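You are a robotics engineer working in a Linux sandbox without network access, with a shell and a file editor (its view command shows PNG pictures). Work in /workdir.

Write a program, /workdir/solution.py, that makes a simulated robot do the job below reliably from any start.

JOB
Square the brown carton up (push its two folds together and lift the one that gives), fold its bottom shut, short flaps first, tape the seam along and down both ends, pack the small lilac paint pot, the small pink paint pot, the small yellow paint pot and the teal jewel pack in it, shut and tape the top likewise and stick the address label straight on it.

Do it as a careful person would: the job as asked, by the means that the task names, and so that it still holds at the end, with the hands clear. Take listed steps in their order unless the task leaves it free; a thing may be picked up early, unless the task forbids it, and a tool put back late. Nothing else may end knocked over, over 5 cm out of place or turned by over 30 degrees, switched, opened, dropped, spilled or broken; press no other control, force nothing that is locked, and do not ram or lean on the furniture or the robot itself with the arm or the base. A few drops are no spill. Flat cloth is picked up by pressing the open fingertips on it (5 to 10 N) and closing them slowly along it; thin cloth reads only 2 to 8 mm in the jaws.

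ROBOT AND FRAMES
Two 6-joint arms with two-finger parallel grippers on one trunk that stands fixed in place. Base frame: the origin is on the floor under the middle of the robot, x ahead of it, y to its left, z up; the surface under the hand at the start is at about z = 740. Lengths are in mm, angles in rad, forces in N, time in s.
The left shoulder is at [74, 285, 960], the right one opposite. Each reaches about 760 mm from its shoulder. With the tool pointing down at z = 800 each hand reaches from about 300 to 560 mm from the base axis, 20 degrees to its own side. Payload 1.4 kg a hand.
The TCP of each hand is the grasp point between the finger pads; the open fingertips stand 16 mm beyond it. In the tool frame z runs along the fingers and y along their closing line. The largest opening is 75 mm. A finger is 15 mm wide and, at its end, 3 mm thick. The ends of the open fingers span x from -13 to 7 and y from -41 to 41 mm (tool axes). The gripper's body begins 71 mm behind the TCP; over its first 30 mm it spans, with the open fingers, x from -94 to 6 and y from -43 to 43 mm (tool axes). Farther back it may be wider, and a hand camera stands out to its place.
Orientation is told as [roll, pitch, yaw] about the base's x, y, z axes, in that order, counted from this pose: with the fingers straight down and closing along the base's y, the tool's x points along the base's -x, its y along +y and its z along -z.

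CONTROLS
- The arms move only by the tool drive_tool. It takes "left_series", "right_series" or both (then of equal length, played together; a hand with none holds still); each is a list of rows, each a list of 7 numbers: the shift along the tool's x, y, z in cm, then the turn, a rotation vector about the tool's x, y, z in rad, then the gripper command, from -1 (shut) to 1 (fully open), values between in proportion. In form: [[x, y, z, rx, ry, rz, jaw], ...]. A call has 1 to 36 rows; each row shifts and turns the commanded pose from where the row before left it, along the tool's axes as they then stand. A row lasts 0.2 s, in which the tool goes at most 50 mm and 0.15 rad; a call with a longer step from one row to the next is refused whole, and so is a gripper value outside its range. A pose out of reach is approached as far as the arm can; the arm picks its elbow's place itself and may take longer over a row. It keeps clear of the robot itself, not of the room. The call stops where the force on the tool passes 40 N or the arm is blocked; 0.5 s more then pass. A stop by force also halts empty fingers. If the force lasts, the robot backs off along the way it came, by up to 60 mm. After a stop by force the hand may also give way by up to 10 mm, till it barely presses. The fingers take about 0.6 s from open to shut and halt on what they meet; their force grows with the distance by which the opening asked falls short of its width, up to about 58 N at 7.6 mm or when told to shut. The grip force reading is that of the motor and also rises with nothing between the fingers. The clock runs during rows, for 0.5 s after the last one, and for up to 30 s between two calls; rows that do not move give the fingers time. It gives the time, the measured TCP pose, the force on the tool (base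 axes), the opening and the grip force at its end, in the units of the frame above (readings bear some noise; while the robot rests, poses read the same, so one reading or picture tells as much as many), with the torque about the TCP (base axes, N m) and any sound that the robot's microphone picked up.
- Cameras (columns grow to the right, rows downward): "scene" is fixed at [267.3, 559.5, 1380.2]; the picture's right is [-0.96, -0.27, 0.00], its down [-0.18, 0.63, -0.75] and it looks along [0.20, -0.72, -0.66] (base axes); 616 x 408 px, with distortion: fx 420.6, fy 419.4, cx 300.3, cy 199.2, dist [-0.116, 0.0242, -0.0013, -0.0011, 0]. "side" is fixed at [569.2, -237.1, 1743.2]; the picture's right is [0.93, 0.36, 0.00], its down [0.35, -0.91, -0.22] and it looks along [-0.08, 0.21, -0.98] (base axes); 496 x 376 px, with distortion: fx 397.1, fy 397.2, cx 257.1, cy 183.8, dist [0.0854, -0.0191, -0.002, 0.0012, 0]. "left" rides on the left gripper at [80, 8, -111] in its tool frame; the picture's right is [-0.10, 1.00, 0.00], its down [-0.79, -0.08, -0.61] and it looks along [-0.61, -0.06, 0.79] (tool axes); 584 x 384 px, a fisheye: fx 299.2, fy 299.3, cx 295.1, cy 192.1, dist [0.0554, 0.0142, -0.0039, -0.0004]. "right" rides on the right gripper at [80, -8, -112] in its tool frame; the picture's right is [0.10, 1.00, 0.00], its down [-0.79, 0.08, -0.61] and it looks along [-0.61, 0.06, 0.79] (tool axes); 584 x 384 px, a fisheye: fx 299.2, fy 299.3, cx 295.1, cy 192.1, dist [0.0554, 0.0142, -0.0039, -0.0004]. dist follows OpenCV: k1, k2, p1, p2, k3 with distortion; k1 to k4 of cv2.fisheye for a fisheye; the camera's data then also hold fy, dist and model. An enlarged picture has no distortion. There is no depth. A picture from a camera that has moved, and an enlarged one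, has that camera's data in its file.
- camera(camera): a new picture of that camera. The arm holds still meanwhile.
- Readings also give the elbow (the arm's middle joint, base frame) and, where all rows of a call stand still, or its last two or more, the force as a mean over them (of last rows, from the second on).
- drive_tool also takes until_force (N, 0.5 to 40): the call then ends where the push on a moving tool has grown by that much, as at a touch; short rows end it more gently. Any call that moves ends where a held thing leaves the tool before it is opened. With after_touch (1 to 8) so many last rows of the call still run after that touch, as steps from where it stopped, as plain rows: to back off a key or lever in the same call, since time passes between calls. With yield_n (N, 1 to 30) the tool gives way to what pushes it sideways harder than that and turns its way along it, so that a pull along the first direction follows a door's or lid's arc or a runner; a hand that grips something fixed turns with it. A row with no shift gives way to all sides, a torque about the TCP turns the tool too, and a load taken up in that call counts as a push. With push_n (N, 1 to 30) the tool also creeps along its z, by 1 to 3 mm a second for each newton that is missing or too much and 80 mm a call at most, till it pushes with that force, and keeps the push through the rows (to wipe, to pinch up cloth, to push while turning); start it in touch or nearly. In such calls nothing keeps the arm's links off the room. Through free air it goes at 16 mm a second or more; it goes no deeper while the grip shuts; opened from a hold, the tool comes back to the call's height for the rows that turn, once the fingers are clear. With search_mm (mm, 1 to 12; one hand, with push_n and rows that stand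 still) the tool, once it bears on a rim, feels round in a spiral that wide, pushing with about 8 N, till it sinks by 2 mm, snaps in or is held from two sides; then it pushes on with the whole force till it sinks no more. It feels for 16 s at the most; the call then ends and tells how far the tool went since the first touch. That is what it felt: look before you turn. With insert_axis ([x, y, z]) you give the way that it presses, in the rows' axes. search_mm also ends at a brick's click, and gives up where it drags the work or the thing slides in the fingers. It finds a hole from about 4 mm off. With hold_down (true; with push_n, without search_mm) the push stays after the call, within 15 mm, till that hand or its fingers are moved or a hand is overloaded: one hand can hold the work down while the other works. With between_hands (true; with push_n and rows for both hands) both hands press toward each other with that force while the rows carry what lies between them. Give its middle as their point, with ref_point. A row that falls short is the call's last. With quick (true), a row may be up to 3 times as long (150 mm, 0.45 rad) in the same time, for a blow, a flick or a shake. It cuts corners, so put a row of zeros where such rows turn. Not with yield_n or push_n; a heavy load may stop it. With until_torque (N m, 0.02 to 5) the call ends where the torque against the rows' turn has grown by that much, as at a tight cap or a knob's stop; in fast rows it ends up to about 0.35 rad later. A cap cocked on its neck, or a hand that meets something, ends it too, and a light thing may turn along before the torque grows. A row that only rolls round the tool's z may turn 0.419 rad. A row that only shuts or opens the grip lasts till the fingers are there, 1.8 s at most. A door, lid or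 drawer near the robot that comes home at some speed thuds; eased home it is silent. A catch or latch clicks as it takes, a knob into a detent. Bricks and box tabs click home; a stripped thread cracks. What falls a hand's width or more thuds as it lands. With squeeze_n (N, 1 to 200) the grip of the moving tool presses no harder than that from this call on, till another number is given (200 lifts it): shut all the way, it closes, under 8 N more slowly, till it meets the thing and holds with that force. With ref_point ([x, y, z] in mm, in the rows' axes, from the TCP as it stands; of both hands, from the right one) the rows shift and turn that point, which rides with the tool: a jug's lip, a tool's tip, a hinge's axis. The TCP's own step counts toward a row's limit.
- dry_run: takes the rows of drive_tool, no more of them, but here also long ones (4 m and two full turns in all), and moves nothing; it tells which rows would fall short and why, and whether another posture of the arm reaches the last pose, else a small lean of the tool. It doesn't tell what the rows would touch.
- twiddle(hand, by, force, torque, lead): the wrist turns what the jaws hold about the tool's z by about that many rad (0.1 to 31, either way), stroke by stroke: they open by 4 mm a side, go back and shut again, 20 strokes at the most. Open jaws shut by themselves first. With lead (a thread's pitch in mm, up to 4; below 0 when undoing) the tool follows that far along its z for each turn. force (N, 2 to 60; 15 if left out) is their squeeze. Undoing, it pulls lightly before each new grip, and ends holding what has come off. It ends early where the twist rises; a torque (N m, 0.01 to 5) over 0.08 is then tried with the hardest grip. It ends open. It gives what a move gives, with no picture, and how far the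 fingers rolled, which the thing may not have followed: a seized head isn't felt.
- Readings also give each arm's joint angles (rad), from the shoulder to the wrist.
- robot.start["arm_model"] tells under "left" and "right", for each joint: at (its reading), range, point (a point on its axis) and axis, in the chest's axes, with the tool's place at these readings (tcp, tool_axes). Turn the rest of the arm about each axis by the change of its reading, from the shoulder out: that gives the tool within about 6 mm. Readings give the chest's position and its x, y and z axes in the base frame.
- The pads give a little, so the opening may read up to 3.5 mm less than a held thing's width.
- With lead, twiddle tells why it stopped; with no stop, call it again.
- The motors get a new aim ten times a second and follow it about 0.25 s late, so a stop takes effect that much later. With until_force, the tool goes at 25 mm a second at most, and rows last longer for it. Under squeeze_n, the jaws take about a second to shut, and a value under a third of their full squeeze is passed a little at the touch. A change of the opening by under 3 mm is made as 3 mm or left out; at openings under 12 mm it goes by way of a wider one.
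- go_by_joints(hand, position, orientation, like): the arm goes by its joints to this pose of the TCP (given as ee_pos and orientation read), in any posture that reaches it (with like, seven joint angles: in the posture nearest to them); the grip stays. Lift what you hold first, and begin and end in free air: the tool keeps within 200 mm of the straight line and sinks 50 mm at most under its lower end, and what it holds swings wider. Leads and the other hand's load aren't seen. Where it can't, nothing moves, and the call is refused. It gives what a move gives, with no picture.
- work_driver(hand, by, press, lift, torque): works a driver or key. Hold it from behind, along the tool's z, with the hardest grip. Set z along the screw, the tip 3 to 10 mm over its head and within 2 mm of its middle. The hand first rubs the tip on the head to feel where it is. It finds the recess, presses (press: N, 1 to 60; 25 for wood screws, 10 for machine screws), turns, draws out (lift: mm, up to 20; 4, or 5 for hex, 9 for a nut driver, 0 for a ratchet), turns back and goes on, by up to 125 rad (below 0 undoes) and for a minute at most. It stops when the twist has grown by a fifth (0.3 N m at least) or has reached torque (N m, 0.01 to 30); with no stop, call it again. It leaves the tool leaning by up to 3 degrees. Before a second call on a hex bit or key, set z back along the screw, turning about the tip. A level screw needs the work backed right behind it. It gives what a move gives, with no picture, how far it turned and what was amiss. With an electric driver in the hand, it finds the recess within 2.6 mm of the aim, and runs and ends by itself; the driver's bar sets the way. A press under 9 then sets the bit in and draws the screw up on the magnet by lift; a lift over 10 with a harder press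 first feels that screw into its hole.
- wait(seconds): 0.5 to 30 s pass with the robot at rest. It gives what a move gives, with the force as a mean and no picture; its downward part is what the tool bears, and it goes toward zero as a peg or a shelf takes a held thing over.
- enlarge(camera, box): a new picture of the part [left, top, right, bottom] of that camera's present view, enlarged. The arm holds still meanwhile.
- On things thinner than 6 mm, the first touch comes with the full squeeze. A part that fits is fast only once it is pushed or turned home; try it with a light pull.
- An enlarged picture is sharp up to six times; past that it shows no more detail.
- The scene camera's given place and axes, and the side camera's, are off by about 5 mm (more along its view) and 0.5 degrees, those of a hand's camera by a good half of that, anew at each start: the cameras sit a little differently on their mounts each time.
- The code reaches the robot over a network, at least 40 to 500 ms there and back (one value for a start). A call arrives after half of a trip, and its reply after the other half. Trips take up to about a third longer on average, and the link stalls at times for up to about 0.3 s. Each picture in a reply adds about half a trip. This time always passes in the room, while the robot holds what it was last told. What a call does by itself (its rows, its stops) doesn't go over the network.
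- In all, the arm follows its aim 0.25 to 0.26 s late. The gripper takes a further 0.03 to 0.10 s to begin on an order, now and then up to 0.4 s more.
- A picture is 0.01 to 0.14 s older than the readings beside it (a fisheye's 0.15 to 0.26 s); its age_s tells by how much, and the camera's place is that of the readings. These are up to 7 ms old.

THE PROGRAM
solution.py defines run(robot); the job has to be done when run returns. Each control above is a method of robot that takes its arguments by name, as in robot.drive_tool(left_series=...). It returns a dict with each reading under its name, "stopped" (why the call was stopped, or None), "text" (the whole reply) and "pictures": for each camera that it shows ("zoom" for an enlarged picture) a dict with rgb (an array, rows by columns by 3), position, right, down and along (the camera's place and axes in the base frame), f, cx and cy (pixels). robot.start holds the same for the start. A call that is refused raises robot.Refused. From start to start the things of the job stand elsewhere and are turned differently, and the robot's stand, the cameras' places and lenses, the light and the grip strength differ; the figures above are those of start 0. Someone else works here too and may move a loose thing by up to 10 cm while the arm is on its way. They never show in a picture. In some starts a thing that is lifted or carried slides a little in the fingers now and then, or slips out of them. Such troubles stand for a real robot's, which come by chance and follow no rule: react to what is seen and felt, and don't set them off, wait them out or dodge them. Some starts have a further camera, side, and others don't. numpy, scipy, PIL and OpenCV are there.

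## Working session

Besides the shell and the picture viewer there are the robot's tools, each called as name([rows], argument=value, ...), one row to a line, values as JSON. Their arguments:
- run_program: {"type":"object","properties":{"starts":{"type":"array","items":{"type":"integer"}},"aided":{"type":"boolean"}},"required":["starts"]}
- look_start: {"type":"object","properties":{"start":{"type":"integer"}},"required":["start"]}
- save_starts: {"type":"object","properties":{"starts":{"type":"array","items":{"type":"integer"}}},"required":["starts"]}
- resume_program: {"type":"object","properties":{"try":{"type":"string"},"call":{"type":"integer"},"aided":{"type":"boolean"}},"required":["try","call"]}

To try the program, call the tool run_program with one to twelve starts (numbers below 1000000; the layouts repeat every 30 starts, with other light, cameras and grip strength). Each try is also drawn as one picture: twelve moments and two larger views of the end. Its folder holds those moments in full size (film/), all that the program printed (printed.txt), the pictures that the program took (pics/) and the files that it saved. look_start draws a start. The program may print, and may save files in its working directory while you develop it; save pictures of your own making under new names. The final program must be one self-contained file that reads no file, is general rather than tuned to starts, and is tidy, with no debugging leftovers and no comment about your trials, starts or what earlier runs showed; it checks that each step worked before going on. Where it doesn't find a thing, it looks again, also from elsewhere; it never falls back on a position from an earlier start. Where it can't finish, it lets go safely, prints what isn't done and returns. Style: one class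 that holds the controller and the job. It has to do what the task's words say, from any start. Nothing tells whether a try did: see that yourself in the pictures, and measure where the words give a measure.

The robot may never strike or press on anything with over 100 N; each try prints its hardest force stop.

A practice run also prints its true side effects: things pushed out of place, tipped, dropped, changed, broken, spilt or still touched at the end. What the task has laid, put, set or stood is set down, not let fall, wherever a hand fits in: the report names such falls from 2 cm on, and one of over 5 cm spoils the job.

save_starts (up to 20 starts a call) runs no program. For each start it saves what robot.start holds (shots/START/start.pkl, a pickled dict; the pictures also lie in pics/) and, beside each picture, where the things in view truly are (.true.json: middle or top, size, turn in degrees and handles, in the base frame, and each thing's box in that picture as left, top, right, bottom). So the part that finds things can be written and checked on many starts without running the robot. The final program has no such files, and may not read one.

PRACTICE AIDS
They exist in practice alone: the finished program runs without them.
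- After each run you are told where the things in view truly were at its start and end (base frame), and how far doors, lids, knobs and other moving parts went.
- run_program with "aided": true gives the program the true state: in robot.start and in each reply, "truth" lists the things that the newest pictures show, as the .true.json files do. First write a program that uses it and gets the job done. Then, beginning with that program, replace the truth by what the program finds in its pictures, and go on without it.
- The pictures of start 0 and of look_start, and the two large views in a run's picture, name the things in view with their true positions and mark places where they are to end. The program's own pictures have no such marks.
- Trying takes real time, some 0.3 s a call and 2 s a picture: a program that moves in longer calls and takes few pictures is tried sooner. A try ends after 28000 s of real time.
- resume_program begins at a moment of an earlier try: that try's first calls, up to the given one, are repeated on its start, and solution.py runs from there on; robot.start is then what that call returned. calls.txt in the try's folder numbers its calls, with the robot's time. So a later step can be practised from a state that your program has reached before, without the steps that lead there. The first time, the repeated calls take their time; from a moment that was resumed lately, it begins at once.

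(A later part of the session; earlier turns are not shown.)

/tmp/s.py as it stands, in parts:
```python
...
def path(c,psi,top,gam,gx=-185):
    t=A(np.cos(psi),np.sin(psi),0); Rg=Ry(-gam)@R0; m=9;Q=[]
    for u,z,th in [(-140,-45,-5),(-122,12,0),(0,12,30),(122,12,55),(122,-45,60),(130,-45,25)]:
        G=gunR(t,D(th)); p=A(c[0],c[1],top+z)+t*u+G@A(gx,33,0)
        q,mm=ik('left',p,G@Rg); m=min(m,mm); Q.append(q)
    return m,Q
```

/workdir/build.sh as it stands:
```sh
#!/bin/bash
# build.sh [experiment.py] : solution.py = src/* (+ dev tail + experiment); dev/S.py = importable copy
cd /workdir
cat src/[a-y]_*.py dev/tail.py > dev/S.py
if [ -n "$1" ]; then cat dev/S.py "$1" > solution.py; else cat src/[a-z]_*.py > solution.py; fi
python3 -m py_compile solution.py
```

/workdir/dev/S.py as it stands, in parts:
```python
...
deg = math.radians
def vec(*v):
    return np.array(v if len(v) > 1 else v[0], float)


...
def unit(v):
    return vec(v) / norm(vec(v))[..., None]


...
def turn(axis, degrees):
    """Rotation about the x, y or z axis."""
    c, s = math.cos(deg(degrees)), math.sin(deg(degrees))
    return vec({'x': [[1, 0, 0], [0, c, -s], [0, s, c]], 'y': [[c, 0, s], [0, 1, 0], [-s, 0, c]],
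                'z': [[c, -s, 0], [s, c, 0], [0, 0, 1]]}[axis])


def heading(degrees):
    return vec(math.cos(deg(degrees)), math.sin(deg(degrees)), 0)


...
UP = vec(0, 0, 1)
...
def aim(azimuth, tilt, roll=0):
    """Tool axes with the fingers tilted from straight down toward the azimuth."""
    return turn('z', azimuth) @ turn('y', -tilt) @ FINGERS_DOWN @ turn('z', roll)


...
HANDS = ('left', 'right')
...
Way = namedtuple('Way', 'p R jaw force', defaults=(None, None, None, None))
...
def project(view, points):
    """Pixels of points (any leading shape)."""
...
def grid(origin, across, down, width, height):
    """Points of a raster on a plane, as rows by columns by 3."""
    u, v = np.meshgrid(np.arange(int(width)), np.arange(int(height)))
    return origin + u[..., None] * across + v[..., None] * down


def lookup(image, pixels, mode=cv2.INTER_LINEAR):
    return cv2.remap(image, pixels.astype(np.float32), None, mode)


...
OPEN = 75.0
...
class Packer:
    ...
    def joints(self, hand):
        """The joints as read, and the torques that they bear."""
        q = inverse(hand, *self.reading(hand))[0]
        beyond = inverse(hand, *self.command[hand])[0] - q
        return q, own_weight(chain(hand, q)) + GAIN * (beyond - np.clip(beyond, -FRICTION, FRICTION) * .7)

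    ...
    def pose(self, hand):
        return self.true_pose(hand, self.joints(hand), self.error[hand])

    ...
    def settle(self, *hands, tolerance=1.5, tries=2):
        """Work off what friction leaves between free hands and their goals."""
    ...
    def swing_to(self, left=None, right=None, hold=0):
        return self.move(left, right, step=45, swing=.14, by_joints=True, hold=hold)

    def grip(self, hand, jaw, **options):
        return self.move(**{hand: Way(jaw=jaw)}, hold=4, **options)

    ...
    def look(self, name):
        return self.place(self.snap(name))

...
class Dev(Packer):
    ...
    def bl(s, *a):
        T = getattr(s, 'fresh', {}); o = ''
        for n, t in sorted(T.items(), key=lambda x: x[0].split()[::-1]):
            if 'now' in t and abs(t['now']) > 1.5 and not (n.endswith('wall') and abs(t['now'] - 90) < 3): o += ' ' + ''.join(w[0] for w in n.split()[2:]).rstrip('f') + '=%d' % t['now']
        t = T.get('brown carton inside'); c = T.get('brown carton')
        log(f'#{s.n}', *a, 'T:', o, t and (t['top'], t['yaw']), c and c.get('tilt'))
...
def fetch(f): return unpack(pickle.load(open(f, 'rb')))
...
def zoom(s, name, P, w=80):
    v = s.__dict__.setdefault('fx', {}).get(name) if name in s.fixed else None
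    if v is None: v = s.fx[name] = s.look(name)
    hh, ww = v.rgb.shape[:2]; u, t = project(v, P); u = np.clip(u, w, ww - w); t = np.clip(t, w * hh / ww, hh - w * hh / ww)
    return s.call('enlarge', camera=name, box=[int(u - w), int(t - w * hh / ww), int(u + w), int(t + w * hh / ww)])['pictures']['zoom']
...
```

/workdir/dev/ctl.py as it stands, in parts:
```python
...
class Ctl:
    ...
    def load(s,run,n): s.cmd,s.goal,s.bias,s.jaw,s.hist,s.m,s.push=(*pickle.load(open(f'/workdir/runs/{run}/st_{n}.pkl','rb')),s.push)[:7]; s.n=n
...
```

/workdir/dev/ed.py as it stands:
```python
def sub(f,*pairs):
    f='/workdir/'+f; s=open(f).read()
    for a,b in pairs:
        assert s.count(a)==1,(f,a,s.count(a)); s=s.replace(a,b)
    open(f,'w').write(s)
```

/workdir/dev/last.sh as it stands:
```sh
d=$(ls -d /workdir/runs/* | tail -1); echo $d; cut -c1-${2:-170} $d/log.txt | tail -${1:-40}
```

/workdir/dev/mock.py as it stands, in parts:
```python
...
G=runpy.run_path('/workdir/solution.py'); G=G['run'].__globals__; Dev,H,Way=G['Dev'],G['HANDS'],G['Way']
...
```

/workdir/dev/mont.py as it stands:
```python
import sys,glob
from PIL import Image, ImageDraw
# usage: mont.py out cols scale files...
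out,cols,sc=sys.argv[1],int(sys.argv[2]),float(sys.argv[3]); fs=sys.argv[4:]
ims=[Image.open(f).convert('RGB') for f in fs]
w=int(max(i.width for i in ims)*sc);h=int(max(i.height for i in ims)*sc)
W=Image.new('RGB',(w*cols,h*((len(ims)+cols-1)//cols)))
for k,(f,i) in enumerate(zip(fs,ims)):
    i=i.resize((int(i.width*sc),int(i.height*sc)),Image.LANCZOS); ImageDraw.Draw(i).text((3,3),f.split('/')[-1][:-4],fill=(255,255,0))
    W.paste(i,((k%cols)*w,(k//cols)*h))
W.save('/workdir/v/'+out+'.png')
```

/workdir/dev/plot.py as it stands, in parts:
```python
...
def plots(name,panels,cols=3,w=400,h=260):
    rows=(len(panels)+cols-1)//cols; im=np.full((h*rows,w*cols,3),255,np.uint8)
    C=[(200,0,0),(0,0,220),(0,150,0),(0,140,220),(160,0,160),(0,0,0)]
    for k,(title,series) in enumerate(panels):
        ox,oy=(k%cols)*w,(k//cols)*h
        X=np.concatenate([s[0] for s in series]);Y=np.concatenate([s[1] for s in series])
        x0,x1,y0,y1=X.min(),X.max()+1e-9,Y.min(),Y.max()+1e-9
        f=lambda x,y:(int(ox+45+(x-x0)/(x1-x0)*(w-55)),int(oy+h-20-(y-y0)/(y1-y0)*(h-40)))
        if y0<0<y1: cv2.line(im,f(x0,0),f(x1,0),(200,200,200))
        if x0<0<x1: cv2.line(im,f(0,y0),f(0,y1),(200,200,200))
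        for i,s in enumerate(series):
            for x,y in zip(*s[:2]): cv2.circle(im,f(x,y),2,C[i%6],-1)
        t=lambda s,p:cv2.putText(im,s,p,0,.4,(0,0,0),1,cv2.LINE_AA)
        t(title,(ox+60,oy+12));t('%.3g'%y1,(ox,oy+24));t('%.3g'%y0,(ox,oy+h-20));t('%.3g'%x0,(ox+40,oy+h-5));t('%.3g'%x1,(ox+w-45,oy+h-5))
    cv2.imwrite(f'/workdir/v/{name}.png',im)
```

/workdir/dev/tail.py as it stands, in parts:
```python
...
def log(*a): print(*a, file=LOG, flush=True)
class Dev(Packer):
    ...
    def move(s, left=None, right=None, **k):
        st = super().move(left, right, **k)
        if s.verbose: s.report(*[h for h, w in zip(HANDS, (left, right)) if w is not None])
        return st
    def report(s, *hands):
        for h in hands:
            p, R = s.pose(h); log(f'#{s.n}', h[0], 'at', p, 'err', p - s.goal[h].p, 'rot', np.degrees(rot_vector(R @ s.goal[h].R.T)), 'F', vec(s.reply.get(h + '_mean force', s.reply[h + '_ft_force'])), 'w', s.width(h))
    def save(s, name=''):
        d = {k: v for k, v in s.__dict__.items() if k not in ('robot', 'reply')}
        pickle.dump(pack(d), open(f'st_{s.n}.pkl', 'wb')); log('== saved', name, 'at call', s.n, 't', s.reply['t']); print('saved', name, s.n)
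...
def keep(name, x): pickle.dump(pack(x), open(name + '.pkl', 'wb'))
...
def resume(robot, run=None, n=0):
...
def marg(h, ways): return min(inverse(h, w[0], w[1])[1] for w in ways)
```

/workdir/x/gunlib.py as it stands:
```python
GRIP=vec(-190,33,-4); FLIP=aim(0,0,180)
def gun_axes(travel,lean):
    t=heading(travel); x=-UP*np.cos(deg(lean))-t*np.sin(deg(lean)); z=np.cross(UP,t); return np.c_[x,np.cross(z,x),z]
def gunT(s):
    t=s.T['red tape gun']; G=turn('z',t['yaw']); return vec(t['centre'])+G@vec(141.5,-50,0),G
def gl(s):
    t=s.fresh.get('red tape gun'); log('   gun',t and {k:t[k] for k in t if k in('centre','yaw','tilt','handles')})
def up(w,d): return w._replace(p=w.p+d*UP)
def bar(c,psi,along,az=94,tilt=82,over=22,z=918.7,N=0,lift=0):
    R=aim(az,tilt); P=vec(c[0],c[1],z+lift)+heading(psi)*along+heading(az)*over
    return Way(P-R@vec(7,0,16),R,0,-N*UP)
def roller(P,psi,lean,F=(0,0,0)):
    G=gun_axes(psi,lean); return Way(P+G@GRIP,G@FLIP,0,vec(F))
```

View /workdir/v/a.png

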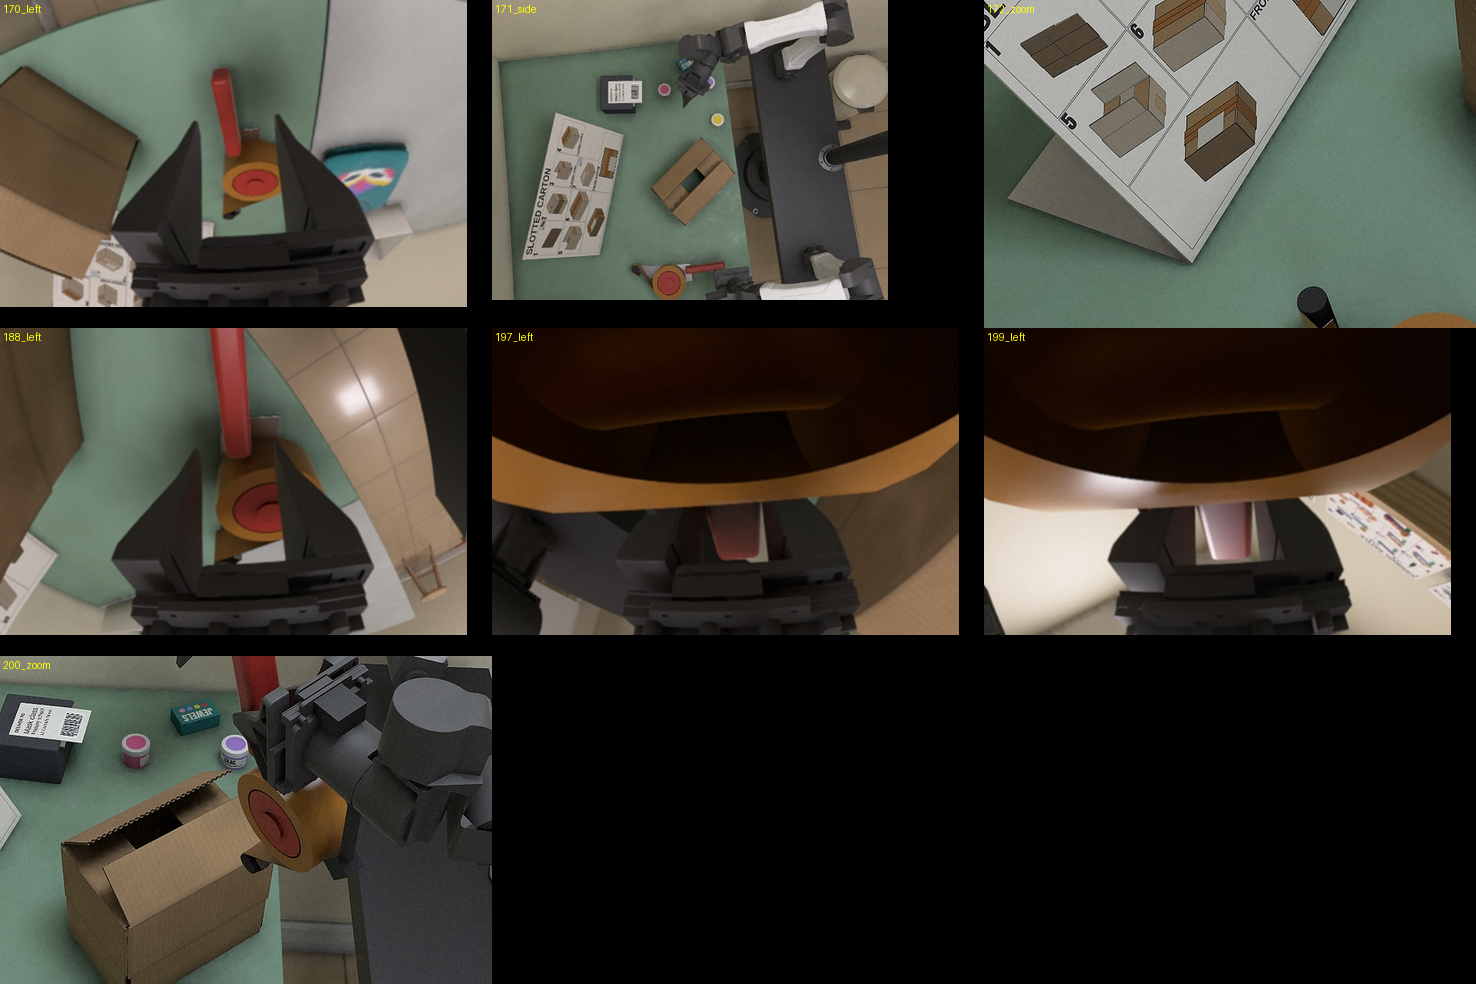

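```bash
cd /workdir; python3 - <<'EOF'
import sys; sys.path.insert(0,'dev')
from ed import sub
sub('dev/tail.py',("    def report(s","""    def look(s, name):
        v = super().look(name); os.makedirs('views', exist_ok=True); keep(f'views/{s.n:03d}_{name}', (v, s.fresh)); return v
    def report(s"""))
EOF
cat >> dev/tail.py <<'EOF'
def peek(s, hand, P, d, az, tilt, roll=0):
    "hand pose whose camera has P a little above its picture centre, d away"
    R = aim(az, tilt, roll); o, A = s.mount[hand]
    return Way(vec(P) - R @ (A @ unit(vec(0, -.3, 1))) * d - R @ o, R, OPEN)
def ortho(v, o, G, x0, x1, y0, y1, z, k=.5):
    "plane z of frame (o,G); x to the right, y up; ticks every 10/50"
    im = lookup(v.rgb, project(v, grid(o + G @ vec(x0, y1, z), G[:, 0] * k, -G[:, 1] * k, (x1 - x0) / k, (y1 - y0) / k)), cv2.INTER_CUBIC).copy()
    for x in range(-(-x0 // 10) * 10, x1, 10):
        for y in range(-(-y0 // 10) * 10, y1, 10):
            cv2.circle(im, (int((x - x0) / k), int((y1 - y) / k)), 1 if x % 50 == 0 and y % 50 == 0 else 0, (255, 255, 0), -1)
        if x % 50 == 0: cv2.putText(im, str(x), (int((x - x0) / k) - 8, 10), 0, .33, (255, 255, 255))
    for y in range(-(-y0 // 50) * 50, y1, 50): cv2.putText(im, str(y), (0, int((y1 - y) / k) + 3), 0, .33, (255, 255, 255))
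    return im
def show(ims, cols=2, name='a'):
    h, w = max(i.shape[0] for i in ims), max(i.shape[1] for i in ims); W = np.zeros((h * -(-len(ims) // cols), w * cols, 3), np.uint8)
    for k, i in enumerate(ims): W[k // cols * h:k // cols * h + i.shape[0], k % cols * w:k % cols * w + i.shape[1]] = i if i.ndim == 3 else i[..., None]
    cv2.imwrite(f'/workdir/v/{name}.png', W[:, :, ::-1])
EOF
cat > x/gun2.py <<'EOF'
exec(open('/workdir/x/gunlib.py').read())
def run(robot):
    s=resume(robot,'045_start24',140); Z=np.zeros(3)
    s.move(**{h:[Way(force=Z),Way(s.goal[h].p+45*UP),Way(s.goal[h].p+90*UP-s.goal[h].R[:,2]*60)] for h in HANDS},step=12)
    s.swing_to(left=Way(vec(300,330,930),aim(0,10),45),right=Way(vec(400,-200,1040),aim(50,60)),hold=4); s.save('released'); s.look('left'); gl(s); o,G=gunT(s)
    for P,d,az,t in (((-170,50,0),200,0,-10),((-150,50,0),260,0,-15),((-60,30,0),280,0,0),((-20,10,0),200,0,10),((-150,50,0),230,-60,30),((-20,10,0),220,50,40),((-170,50,0),220,0,30),((-20,10,0),220,-50,40)):
        w=peek(s,'left',o+G@vec(P),d,az,t); log(w.p,marg('left',[w]))
        if marg('left',[w])>0 and w.p[2]>835: s.swing_to(left=w,hold=5); s.look('left')
MOCKT={'red tape gun':dict(centre=[490,327,769],yaw=1)}
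EOF
./build.sh x/gun2.py; python3 dev/mock.py; cat /tmp/mock/log.txt
```

```text
sim time 26
   gun None
[483.5 325.4 841.5] 0.053630364090564875
[503.5 327.9 899. ] -0.36254060225222245
[552.3 310.1 918.9] -0.3723850664339534
[608.  288.  844.7] -0.2901660554411717
[454.9 372.8 857.6] 0.7246248378844753
[574.6 243.8 842.2] 0.6830946706562009
[416.2 326.1 851.3] 0.8307697229384914
[574.  334.  842.2] 0.7556935460300047
```

resume_program(try="045_start24", call=140, aided=true)

```text
start 24: the program ran to its end; ended at 336 s after 13 calls; force stops 0; side effects: none; picture: runs/047_start24/film.png
truly, at the start (base frame, mm): brown carton middle [411.0, 33.0, 742.0], turned -72.0 degrees; small lilac paint pot middle [312.0, -321.0, 759.0], turned 157.0 degrees; brown carton inside top [368.0, 19.0, 818.0], turned -72.0 degrees; small pink paint pot middle [469.0, -315.0, 759.0], turned -79.0 degrees; small yellow paint pot middle [297.0, -185.0, 759.0], turned -104.0 degrees; teal jewel pack middle [377.0, -411.0, 753.0], turned 26.0 degrees; address label middle [601.0, -312.0, 815.0], turned -96.0 degrees; brown carton left bottom flap middle [319.0, 39.0, 748.0], turned to 0.0 degrees (shut 90.0, open 0.0); brown carton front bottom flap middle [326.0, 5.0, 742.0], turned to 0.0 degrees (shut 90.0, open 0.0); brown carton left wall middle [400.0, 66.0, 748.0], turned to 2.0 degrees (shut 90.0, open 0.0); brown carton back bottom flap middle [374.0, -138.0, 751.0], turned to 0.0 degrees (shut 90.0, open 0.0); brown carton right bottom flap middle [388.0, -170.0, 744.0], turned to -0.0 degrees (shut 90.0, open 0.0); brown carton back wall middle [458.0, -110.0, 751.0], turned to 178.0 degrees (shut 90.0, open 0.0); brown carton left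 top flap middle [480.0, 93.0, 748.0], turned to 0.0 degrees (shut 90.0, open 0.0); brown carton front top flap middle [495.0, 61.0, 742.0], turned to 0.0 degrees (shut 90.0, open 0.0); label feeder middle [627.0, -314.0, 777.0], turned -96.0 degrees
truly, at the end (base frame, mm): brown carton middle [373.0, 67.0, 866.0], turned -148.0 degrees; small lilac paint pot middle [312.0, -321.0, 759.0], turned 157.0 degrees; brown carton inside top [413.0, 1.0, 911.0], turned -148.0 degrees; small pink paint pot middle [469.0, -315.0, 759.0], turned -79.0 degrees; small yellow paint pot middle [297.0, -185.0, 759.0], turned -104.0 degrees; teal jewel pack middle [377.0, -411.0, 753.0], turned 26.0 degrees; address label middle [601.0, -312.0, 815.0], turned -96.0 degrees; red tape gun middle [490.0, 327.0, 769.0], turned 1.0 degrees; brown carton back bottom flap middle [434.0, -43.0, 942.0], turned to 48.7 degrees (shut 90.0, open 0.0); brown carton right bottom flap middle [349.0, -40.0, 913.0], turned to 90.5 degrees (shut 90.0, open 0.0); brown carton back wall middle [449.0, -67.0, 866.0], turned to 92.2 degrees (shut 90.0, open 0.0); folded teal t-shirt middle [613.0, 545.0, 771.0], turned -89.0 degrees; brown carton right wall middle [316.0, -59.0, 866.0], turned to 87.8 degrees (shut 90.0, open 0.0); folded teal t-shirt middle [623.0, 549.0, 750.0], turned -91.0 degrees; brown carton front bottom flap middle [388.0, 43.0, 943.0], turned to 46.7 degrees (shut 90.0, open 0.0); brown carton left bottom flap middle [473.0, 40.0, 911.0], turned to 92.8 degrees (shut 90.0, open 0.0)
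truly, parts that move: brown carton left bottom flap turns from 90 (shut) to 0 (open) degrees: 0 at the start, 0 to 92.8 on the way, 92.8 at the end; brown carton front bottom flap turns from 90 (shut) to 0 (open) degrees: 0 at the start, 0 to 86.7 on the way, 46.7 at the end; brown carton left wall turns from 90 (shut) to 0 (open) degrees: 2 at the start, 2 to 87.8 on the way, 87.8 at the end; brown carton back bottom flap turns from 90 (shut) to 0 (open) degrees: 0 at the start, 0 to 90.3 on the way, 48.7 at the end; brown carton right bottom flap turns from 90 (shut) to 0 (open) degrees: -0 at the start, -0 to 90.5 on the way, 90.5 at the end; brown carton back wall turns from 90 (shut) to 0 (open) degrees: 178 at the start, 92.2 to 178 on the way, 92.2 at the end; brown carton left top flap turns from 90 (shut) to 0 (open) degrees: 0 at the start, 0 to 0 on the way, -0 at the end; brown carton front top flap turns from 90 (shut) to 0 (open) degrees: 0 at the start, 0 to 5.4 on the way, 1 at the end
saved released 142
```

```bash
cd /workdir; dev/last.sh 8 200; d=$(ls -d runs/* | tail -1); cat > dev/t.py <<EOF
from S import *
import glob
G=turn('z',1); o=vec(490,327,769)+G@vec(141.5,-50,0)
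ims=[]
for f in sorted(glob.glob('/workdir/$d/views/*left.pkl')):
    v,T=fetch(f); print(f[-12:],(v.at-o)@G, T.get('red tape gun',{}).get('size'))
    ims.append(ortho(v,o,G,-320,40,-50,130,0))
show(ims,2)
EOF
cd v; python3 ../dev/t.py
```

```text
/workdir/runs/047_start24
[483.5 325.4 841.5] 0.053630364090564875
[503.5 327.9 899. ] -0.36254060225222245
[552.3 310.1 918.9] -0.3723850664339534
[608.  288.  844.7] -0.2901660554411717
[454.9 372.8 857.6] 0.7246248378844753
[574.6 243.8 842.2] 0.6830946706562009
[416.2 326.1 851.3] 0.8307697229384914
[574.  334.  842.2] 0.7556935460300047
143_left.pkl [-426.8   65.5  254.8] [307.0, 125.0, 58.0]
145_left.pkl [-206.4   55.6  190.6] [307.0, 125.0, 58.0]
147_left.pkl [-228.9  204.9  139.5] [307.0, 125.0, 58.0]
149_left.pkl [-148.9 -126.8  108.6] [307.0, 125.0, 58.0]
151_left.pkl [-335.8   60.1  136.3] [307.0, 125.0, 58.0]
153_left.pkl [-132.   159.3  108.7] [307.0, 125.0, 58.0]
```

View /workdir/v/a.png

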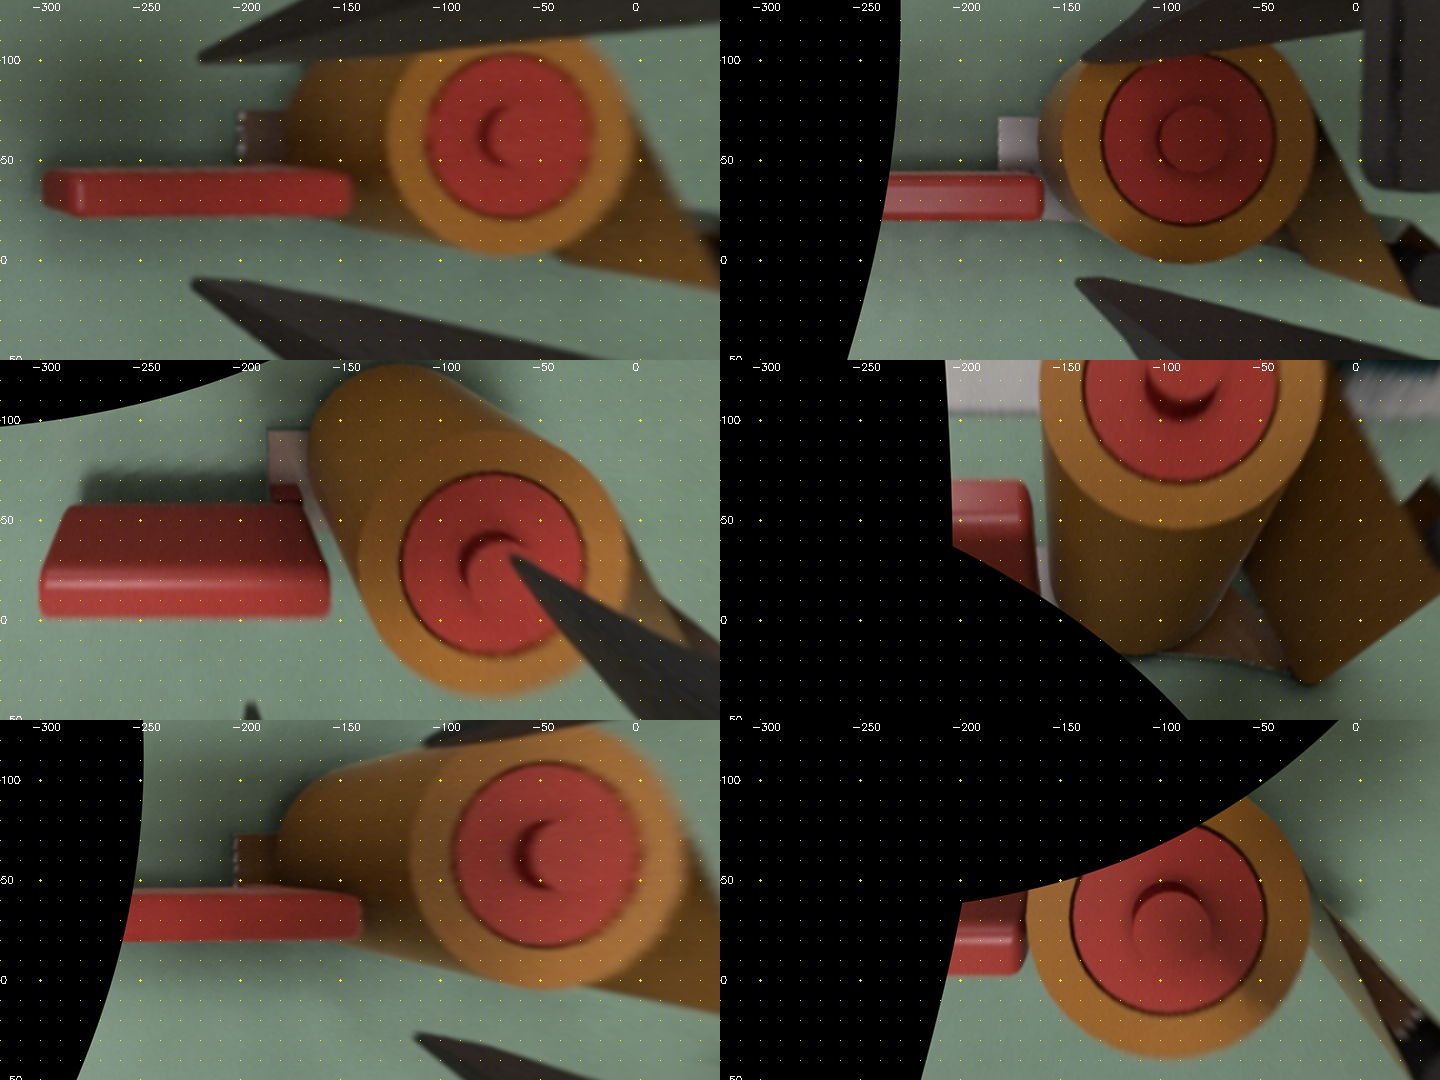

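```bash
cd /workdir; cat > x/gun3.py <<'EOF'
exec(open('/workdir/x/gunlib.py').read())
def run(robot):
    s=resume(robot,'047_start24',142); s.verbose=True
    s.look('left'); gl(s); o,G=gunT(s)
    w=Way(o+G@GRIP,G@aim(0,5),55)
    s.swing_to(left=up(w,60)); s.move(left=up(w,40)); s.settle('left');s.report('left'); s.move(left=w,step=10,hold=1); s.settle('left'); s.report('left'); s.grip('left',0)
    s.load['left']=(4.3,vec(-70,0,6)); G2=turn('z',56); w2=Way(vec(295,225,w.p[2]),G2@aim(0,5),0)
    s.move(left=[up(w,20)._replace(jaw=0),up(w2,20)],step=12,swing=.07); s.move(left=up(w2,3),step=6); s.settle('left'); s.load['left']=None; s.move(left=w2,hold=1)
    s.grip('left',55); s.move(left=up(w2,80)._replace(jaw=55),hold=3); s.look('left'); gl(s); o,G=gunT(s)
    w=Way(o+G@GRIP,G@FLIP,55); s.swing_to(left=up(w,80),hold=4); s.look('left'); gl(s); s.move(left=up(w,40),hold=3); s.look('left'); s.settle('left'); s.report('left'); s.look('left'); gl(s); s.save('over flipped')
    log(s.joints('left')[0]*10,s.bias['left']*1000)
MOCKT={'red tape gun':dict(centre=list(vec(295,225,769)+turn('z',56)@vec(190-141.5,17,0)),yaw=56)}
EOF
./build.sh x/gun3.py; python3 dev/mock.py; sed -n '160,166p' runs/046_start24/calls.txt; grep "#165 note" runs/046_start24/log.txt | cut -c1-900
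```

```text
sim time 23
160 339.1 s camera
161 344.5 s drive_tool
162 345.7 s drive_tool
163 346.7 s drive_tool
164 347.7 s drive_tool
165 349.0 s drive_tool
166 350.6 s drive_tool
#165 note: 'stopped in row 4 (left hand): the force on the tool passed its limit at 40 N (the readings are from after the stop); the commanded pose is now the measured one' stopped in row 4 (left hand): the force on the tool passed its limit at 40 N (the readings are from after the stop); the commanded pose is now the measured one
```

resume_program(try="047_start24", call=142, aided=true)

```text
start 24: the program ran to its end; ended at 350 s after 24 calls; force stops 0; side effects: none; picture: runs/048_start24/film.png
truly, at the start (base frame, mm): brown carton middle [411.0, 33.0, 742.0], turned -72.0 degrees; small lilac paint pot middle [312.0, -321.0, 759.0], turned 157.0 degrees; brown carton inside top [368.0, 19.0, 818.0], turned -72.0 degrees; small pink paint pot middle [469.0, -315.0, 759.0], turned -79.0 degrees; small yellow paint pot middle [297.0, -185.0, 759.0], turned -104.0 degrees; teal jewel pack middle [377.0, -411.0, 753.0], turned 26.0 degrees; address label middle [601.0, -312.0, 815.0], turned -96.0 degrees; brown carton left bottom flap middle [319.0, 39.0, 748.0], turned to 0.0 degrees (shut 90.0, open 0.0); brown carton front bottom flap middle [326.0, 5.0, 742.0], turned to 0.0 degrees (shut 90.0, open 0.0); brown carton left wall middle [400.0, 66.0, 748.0], turned to 2.0 degrees (shut 90.0, open 0.0); brown carton back bottom flap middle [374.0, -138.0, 751.0], turned to 0.0 degrees (shut 90.0, open 0.0); brown carton right bottom flap middle [388.0, -170.0, 744.0], turned to -0.0 degrees (shut 90.0, open 0.0); brown carton back wall middle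 [458.0, -110.0, 751.0], turned to 178.0 degrees (shut 90.0, open 0.0); brown carton left top flap middle [480.0, 93.0, 748.0], turned to 0.0 degrees (shut 90.0, open 0.0); brown carton front top flap middle [495.0, 61.0, 742.0], turned to 0.0 degrees (shut 90.0, open 0.0); label feeder middle [627.0, -314.0, 777.0], turned -96.0 degrees
truly, at the end (base frame, mm): brown carton middle [361.0, 84.0, 866.0], turned -141.0 degrees; small lilac paint pot middle [312.0, -321.0, 759.0], turned 157.0 degrees; brown carton inside top [409.0, 24.0, 911.0], turned -141.0 degrees; small pink paint pot middle [469.0, -315.0, 759.0], turned -79.0 degrees; small yellow paint pot middle [297.0, -185.0, 759.0], turned -104.0 degrees; teal jewel pack middle [377.0, -411.0, 753.0], turned 26.0 degrees; address label middle [601.0, -312.0, 815.0], turned -96.0 degrees; red tape gun middle [314.0, 282.0, 769.0], turned 55.0 degrees; brown carton front top flap middle [362.0, 83.0, 778.0], turned to 2.0 degrees (shut 90.0, open 0.0); brown carton back bottom flap middle [434.0, -18.0, 942.0], turned to 48.7 degrees (shut 90.0, open 0.0); brown carton right bottom flap middle [350.0, -25.0, 913.0], turned to 90.5 degrees (shut 90.0, open 0.0); brown carton front bottom flap middle [379.0, 62.0, 943.0], turned to 46.7 degrees (shut 90.0, open 0.0); brown carton left top flap middle [494.0, 91.0, 782.0], turned to -0.0 degrees (shut 90.0, open 0.0); brown carton back wall middle [452.0, -40.0, 866.0], turned to 92.6 degrees (shut 90.0, open 0.0); brown carton right wall middle [319.0, -48.0, 866.0], turned to 87.4 degrees (shut 90.0, open 0.0); brown carton left wall middle [494.0, 91.0, 866.0], turned to 87.4 degrees (shut 90.0, open 0.0)
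truly, parts that move: brown carton left bottom flap turns from 90 (shut) to 0 (open) degrees: 0 at the start, 0 to 92.8 on the way, 92.8 at the end; brown carton front bottom flap turns from 90 (shut) to 0 (open) degrees: 0 at the start, 0 to 86.7 on the way, 46.7 at the end; brown carton left wall turns from 90 (shut) to 0 (open) degrees: 2 at the start, 2 to 87.4 on the way, 87.4 at the end; brown carton back bottom flap turns from 90 (shut) to 0 (open) degrees: 0 at the start, 0 to 90.3 on the way, 48.7 at the end; brown carton right bottom flap turns from 90 (shut) to 0 (open) degrees: -0 at the start, -0 to 90.5 on the way, 90.5 at the end; brown carton back wall turns from 90 (shut) to 0 (open) degrees: 178 at the start, 92.6 to 178 on the way, 92.6 at the end; brown carton left top flap turns from 90 (shut) to 0 (open) degrees: 0 at the start, 0 to 0 on the way, -0 at the end; brown carton front top flap turns from 90 (shut) to 0 (open) degrees: 0 at the start, 0 to 5.4 on the way, 2 at the end
saved over flipped 166
```

```bash
cd /workdir; dev/last.sh 50 200; d=$(ls -d runs/* | tail -1); python3 dev/mont.py a 2 0.8 $(ls $d/pics/*.png | tail -4)
```

```text
/workdir/runs/048_start24
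   gun {'centre': [490.0, 327.0, 769.0], 'yaw': 1.0, 'tilt': 0, 'handles': [[397.0, 308.0, 769.0]]}
#144 l at [436.9 308.9 823.8] err [-4.9 -0.3 -1.2] rot [-0.2  0.4 -0.7] F [-3.4  1.  -0.3] w 55.4
#145 l at [437.6 308.5 804.6] err [-4.2 -0.7 -0.4] rot [ 0.3  0.9 -0.3] F [-0.2  0.6  1.4] w 55.4
#147 l at [439.1 309.5 803.5] err [-2.7  0.4 -1.5] rot [0.4 0.5 0.1] F [-4.2 -0.3 -0.1] w 55.4
#148 l at [435.6 310.8 769.9] err [-6.2  1.7  4.9] rot [0.4 1.3 0.3] F [-1.2 -0.1  5.6] w 55.4
#150 l at [435.7 310.3 769.5] err [-6.1  1.1  4.5] rot [0.3 1.3 0.1] F [-5.4 -0.2 10.5] w 55.4
#151 l at [439.7 310.  763.3] err [-2.1  0.8 -1.7] rot [ 0.1  0.5 -0.2] F [-2.4 -0.1  9.2] w 21.8
#152 l at [289.7 225.3 781.3] err [-5.3  0.3 -3.7] rot [-0.4  0.8 -1.9] F [ 3.9 -0.1 -5.4] w 21.8
#153 l at [291.9 225.4 766. ] err [-3.1  0.4 -2. ] rot [-0.2  0.4  0. ] F [ 0.6  0.  -1.2] w 21.8
#156 l at [295.6 224.9 763.4] err [ 0.6 -0.1 -1.6] rot [ 0.4 -0.1  0. ] F [0.2 1.2 1.5] w 21.8
#157 l at [295.8 224.7 763.4] err [ 0.8 -0.3 -1.6] rot [ 0.3 -0.2  0. ] F [-0.3  0.8  1. ] w 55.0
#158 l at [292.9 226.  845.8] err [-2.1  1.   0.8] rot [0.6 0.4 0.2] F [-0.5  0.  -2. ] w 55.0
   gun {'centre': [314.0, 282.0, 769.0], 'yaw': 55.0, 'tilt': 0, 'handles': [[275.0, 195.0, 769.0]]}
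#160 l at [294.3 237.1 842.6] err [-5.8  4.6 -2.4] rot [0.5 1.1 0.2] F [ 2.3 -0.3 -0.6] w 55.0
   gun {'centre': [314.0, 282.0, 769.0], 'yaw': 55.0, 'tilt': 0, 'handles': [[275.0, 195.0, 769.0]]}
#162 l at [296.  236.  802.4] err [-4.1  3.5 -2.6] rot [ 0.4  0.8 -0. ] F [0.5 0.5 1.6] w 55.0
#165 l at [302.5 229.8 805.7] err [ 2.4 -2.7  0.7] rot [-0.2 -0.3 -0.5] F [-0.5  1.2 -1. ] w 55.0
   gun {'centre': [314.0, 282.0, 769.0], 'yaw': 55.0, 'tilt': 0, 'handles': [[275.0, 195.0, 769.0]]}
== saved over flipped at call 166 t 350.0
[  4.7   1.2  24.6   5.2  15.4 -17.7] [  8.2  -6.8 -18.  -16.3  -3.9  16.2]
```

View /workdir/v/a.png

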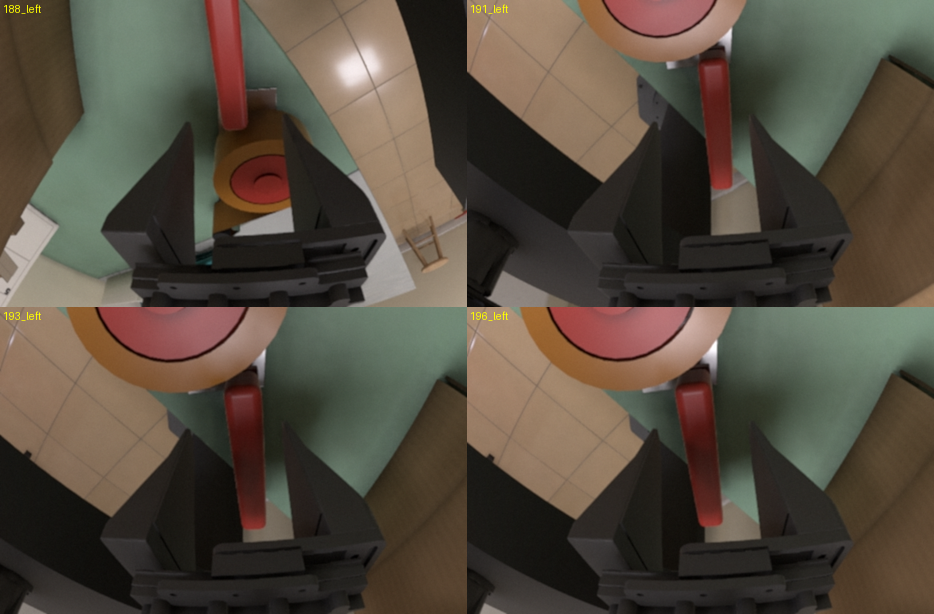

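```bash
cd /workdir; cat > x/gun4.py <<'EOF'
exec(open('/workdir/x/gunlib.py').read())
def run(robot):
    s=resume(robot,'048_start24',166); s.verbose=True
    o,G=gunT(s); w=Way(o+G@GRIP,G@FLIP,55)
    for d in (25,15,8,0):
        s.move(left=up(w,d),step=5,hold=2)
    s.look('left'); gl(s); zoom(s,'scene',w.p,60)
    s.grip('left',0); s.look('left'); gl(s)
    s.save('flipped grip'); s.load['left']=(4.3,vec(70,0,0)); s.contact['left']=vec(190,33,-4)
    s.move(left=up(w,120)._replace(jaw=0),step=12,hold=3); s.look('left'); gl(s)
    s.swing_to(left=roller(vec(330,150,1040),39,10),hold=4); s.look('left'); gl(s); zoom(s,'scene',vec(330,150,1100),130)
    s.save('gun up')
MOCKT={'red tape gun':dict(centre=list(vec(295,225,769)+turn('z',56)@vec(190-141.5,17,0)),yaw=56)}
EOF
./build.sh x/gun4.py; python3 dev/mock.py
```

```text
sim time 18
```

resume_program(try="048_start24", call=166, aided=true)

```text
start 24: the program ran to its end; ended at 368 s after 13 calls; force stops 0; side effects: class gun is still touched; picture: runs/049_start24/film.png
truly, at the start (base frame, mm): brown carton middle [411.0, 33.0, 742.0], turned -72.0 degrees; small lilac paint pot middle [312.0, -321.0, 759.0], turned 157.0 degrees; brown carton inside top [368.0, 19.0, 818.0], turned -72.0 degrees; small pink paint pot middle [469.0, -315.0, 759.0], turned -79.0 degrees; small yellow paint pot middle [297.0, -185.0, 759.0], turned -104.0 degrees; teal jewel pack middle [377.0, -411.0, 753.0], turned 26.0 degrees; address label middle [601.0, -312.0, 815.0], turned -96.0 degrees; brown carton left bottom flap middle [319.0, 39.0, 748.0], turned to 0.0 degrees (shut 90.0, open 0.0); brown carton front bottom flap middle [326.0, 5.0, 742.0], turned to 0.0 degrees (shut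 90.0, open 0.0); brown carton left wall middle [400.0, 66.0, 748.0], turned to 2.0 degrees (shut 90.0, open 0.0); brown carton back bottom flap middle [374.0, -138.0, 751.0], turned to 0.0 degrees (shut 90.0, open 0.0); brown carton right bottom flap middle [388.0, -170.0, 744.0], turned to -0.0 degrees (shut 90.0, open 0.0); brown carton back wall middle [458.0, -110.0, 751.0], turned to 178.0 degrees (shut 90.0, open 0.0); brown carton left top flap middle [480.0, 93.0, 748.0], turned to 0.0 degrees (shut 90.0, open 0.0); brown carton front top flap middle [495.0, 61.0, 742.0], turned to 0.0 degrees (shut 90.0, open 0.0); label feeder middle [627.0, -314.0, 777.0], turned -96.0 degrees
truly, at the end (base frame, mm): brown carton middle [361.0, 84.0, 866.0], turned -141.0 degrees; small lilac paint pot middle [312.0, -321.0, 759.0], turned 157.0 degrees; brown carton inside top [409.0, 24.0, 911.0], turned -141.0 degrees; small pink paint pot middle [469.0, -315.0, 759.0], turned -79.0 degrees; small yellow paint pot middle [297.0, -185.0, 759.0], turned -104.0 degrees; teal jewel pack middle [377.0, -411.0, 753.0], turned 26.0 degrees; address label middle [601.0, -312.0, 815.0], turned -96.0 degrees; red tape gun middle [305.0, 133.0, 1177.0], turned -119.0 degrees; brown carton back bottom flap middle [434.0, -18.0, 942.0], turned to 48.7 degrees (shut 90.0, open 0.0); brown carton right bottom flap middle [350.0, -25.0, 913.0], turned to 90.5 degrees (shut 90.0, open 0.0); brown carton back wall middle [452.0, -40.0, 866.0], turned to 92.6 degrees (shut 90.0, open 0.0); brown carton right wall middle [319.0, -48.0, 866.0], turned to 87.4 degrees (shut 90.0, open 0.0); brown carton front bottom flap middle [379.0, 62.0, 943.0], turned to 46.7 degrees (shut 90.0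, open 0.0); brown carton left bottom flap middle [463.0, 69.0, 911.0], turned to 92.8 degrees (shut 90.0, open 0.0); brown carton right top flap middle [319.0, -48.0, 782.0], turned to 0.0 degrees (shut 90.0, open 0.0); brown carton back top flap middle [452.0, -40.0, 778.0], turned to 1.0 degrees (shut 90.0, open 0.0)
truly, parts that move: brown carton left bottom flap turns from 90 (shut) to 0 (open) degrees: 0 at the start, 0 to 92.8 on the way, 92.8 at the end; brown carton front bottom flap turns from 90 (shut) to 0 (open) degrees: 0 at the start, 0 to 86.7 on the way, 46.7 at the end; brown carton left wall turns from 90 (shut) to 0 (open) degrees: 2 at the start, 2 to 87.4 on the way, 87.4 at the end; brown carton back bottom flap turns from 90 (shut) to 0 (open) degrees: 0 at the start, 0 to 90.3 on the way, 48.7 at the end; brown carton right bottom flap turns from 90 (shut) to 0 (open) degrees: -0 at the start, -0 to 90.5 on the way, 90.5 at the end; brown carton back wall turns from 90 (shut) to 0 (open) degrees: 178 at the start, 92.6 to 178 on the way, 92.6 at the end; brown carton left top flap turns from 90 (shut) to 0 (open) degrees: 0 at the start, 0 to 0 on the way, -0 at the end; brown carton front top flap turns from 90 (shut) to 0 (open) degrees: 0 at the start, 0 to 5.4 on the way, 2 at the end
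saved flipped grip 174
saved gun up 179
```

```bash
cd /workdir; dev/last.sh 50 200; d=$(ls -d runs/* | tail -1); python3 dev/mont.py a 3 0.7 $(ls $d/pics/*.png | tail -6)
```

```text
/workdir/runs/049_start24
#167 l at [296.9 232.9 787.1] err [-3.2  0.4 -2.9] rot [ 0.3  0.4 -0.1] F [0.5 0.4 1.8] w 55.0
#168 l at [295.5 234.  776.8] err [-4.6  1.5 -3.2] rot [ 0.5  0.6 -0.1] F [0.4 0.4 1.8] w 55.0
#169 l at [295.7 233.5 770.5] err [-4.4  0.9 -2.5] rot [0.4 0.5 0. ] F [0.8 0.5 2.1] w 55.0
#170 l at [294.9 234.4 763. ] err [-5.2  1.8 -2. ] rot [0.4 0.5 0. ] F [ 0.5 -0.   2.2] w 55.0
   gun {'centre': [322.0, 286.0, 769.0], 'yaw': 56.0, 'tilt': 0, 'handles': [[284.0, 199.0, 769.0]]}
#173 l at [297.5 232.9 763.3] err [-2.6  0.4 -1.7] rot [ 0.  -0.  -0.2] F [-0.1  0.4  3.4] w 21.8
   gun {'centre': [319.0, 289.0, 769.0], 'yaw': 54.0, 'tilt': 0, 'handles': [[278.0, 203.0, 769.0]]}
== saved flipped grip at call 174 t 358.2
#175 l at [298.  233.2 883.6] err [-2.1  0.7 -1.4] rot [-0.   0.4  0.3] F [-0.9 -1.  -6.8] w 21.8
   gun {'centre': [318.0, 290.0, 889.0], 'yaw': 54.0, 'tilt': 1, 'handles': [[277.0, 203.0, 890.0]]}
#177 l at [ 328.2  145.  1234.2] err [-4.7 -2.2  1.3] rot [ 0.5 -1.1 -0.9] F [-0.6 -2.1 -7.3] w 21.8
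   gun {'centre': [305.0, 133.0, 1177.0], 'yaw': -119.0, 'tilt': 94, 'handles': [[326.0, 157.0, 1267.0]]}
== saved gun up at call 179 t 367.5
```

View /workdir/v/a.png

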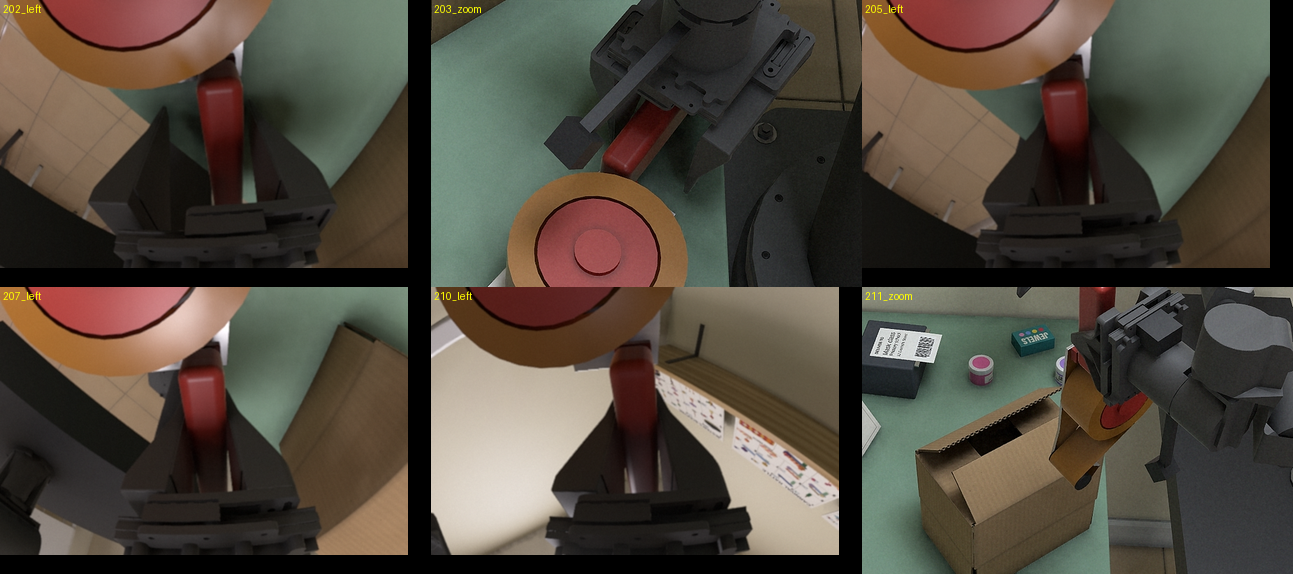

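```bash
cd /workdir; cat >> x/gunlib.py <<'EOF'
def inhand(s):
    t=s.fresh.get('red tape gun')
    if t: p,R=s.pose('left'); log('   in hand: centre',(vec(t['centre'])-p)@R,'(48.5 -17 -4) handle',(vec(t['handles'][0])-p)@R,'(-45 0 -4)')
def barway(c,psi,along,a,az=94,tilt=84,N=None,lift=0,over=13):
    R=aim(az,tilt); k=77-76*np.sin(deg(a))+over
    P=vec(c[0],c[1],918.7+76*np.cos(deg(a))+lift)+heading(psi)*along+heading(az)*k/np.sin(deg(az-psi))
    return Way(P-R@vec(7,0,16),R,0,-UP*(0 if lift else np.interp(a,[47,90],[3,18]) if N is None else N))
def others(s): log('   other',[(n,{k:v for k,v in t.items() if k not in('name','box')}) for n,t in s.fresh.items() if not re.search('pot|pack|carton|gun|label|shirt',n)])
EOF
cat > x/tape1.py <<'EOF'
exec(open('/workdir/x/gunlib.py').read())
def run(robot):
    s=resume(robot,'049_start24',179); s.verbose=True; c,psi=vec(409,24,0),39; t=heading(psi); inhand(s)
    s.swing_to(left=roller(c-t*170+UP*1000+heading(psi+90)*30,psi,0),right=barway(c,psi,40,47,lift=50))
    s.move(right=barway(c,psi,40,47,lift=12)); s.settle('right')
    s.move(right=[barway(c,psi,40,a) for a in (47,58,68,78,90)],step=8,hold=2); zoom(s,'side',c+UP*917,60); s.bl('bar')
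    P=lambda a,z: c+t*a+UP*z
    s.move(left=[roller(P(-150,940),psi,0),roller(P(-140,862),psi,0)],step=20); s.settle('left'); zoom(s,'side',c+UP*917,60); inhand(s); s.save('at wall')
    s.move(left=roller(P(-126,862),psi,0,t*5),step=5,hold=3); zoom(s,'side',c+UP*917,60); inhand(s); s.bl()
    s.move(left=roller(P(-126,915),psi,0,t*5),step=5,hold=1); zoom(s,'side',c+UP*917,60); s.bl(); others(s)
    s.move(left=[roller(P(-114-12*np.cos(deg(a)),919+12*np.sin(deg(a))),psi,a/9,(t*np.cos(deg(a))*5-UP*np.sin(deg(a))*10)) for a in (0,30,60,90)],step=4)
    s.move(left=roller(P(-65,931),psi,10,-UP*15),step=5,hold=1); zoom(s,'side',c+UP*917,60); zoom(s,'scene',c+UP*917,90); s.bl(); inhand(s); others(s)
    s.save('on top')
EOF
./build.sh x/tape1.py; python3 dev/mock.py
```

```text
sim time 21
```

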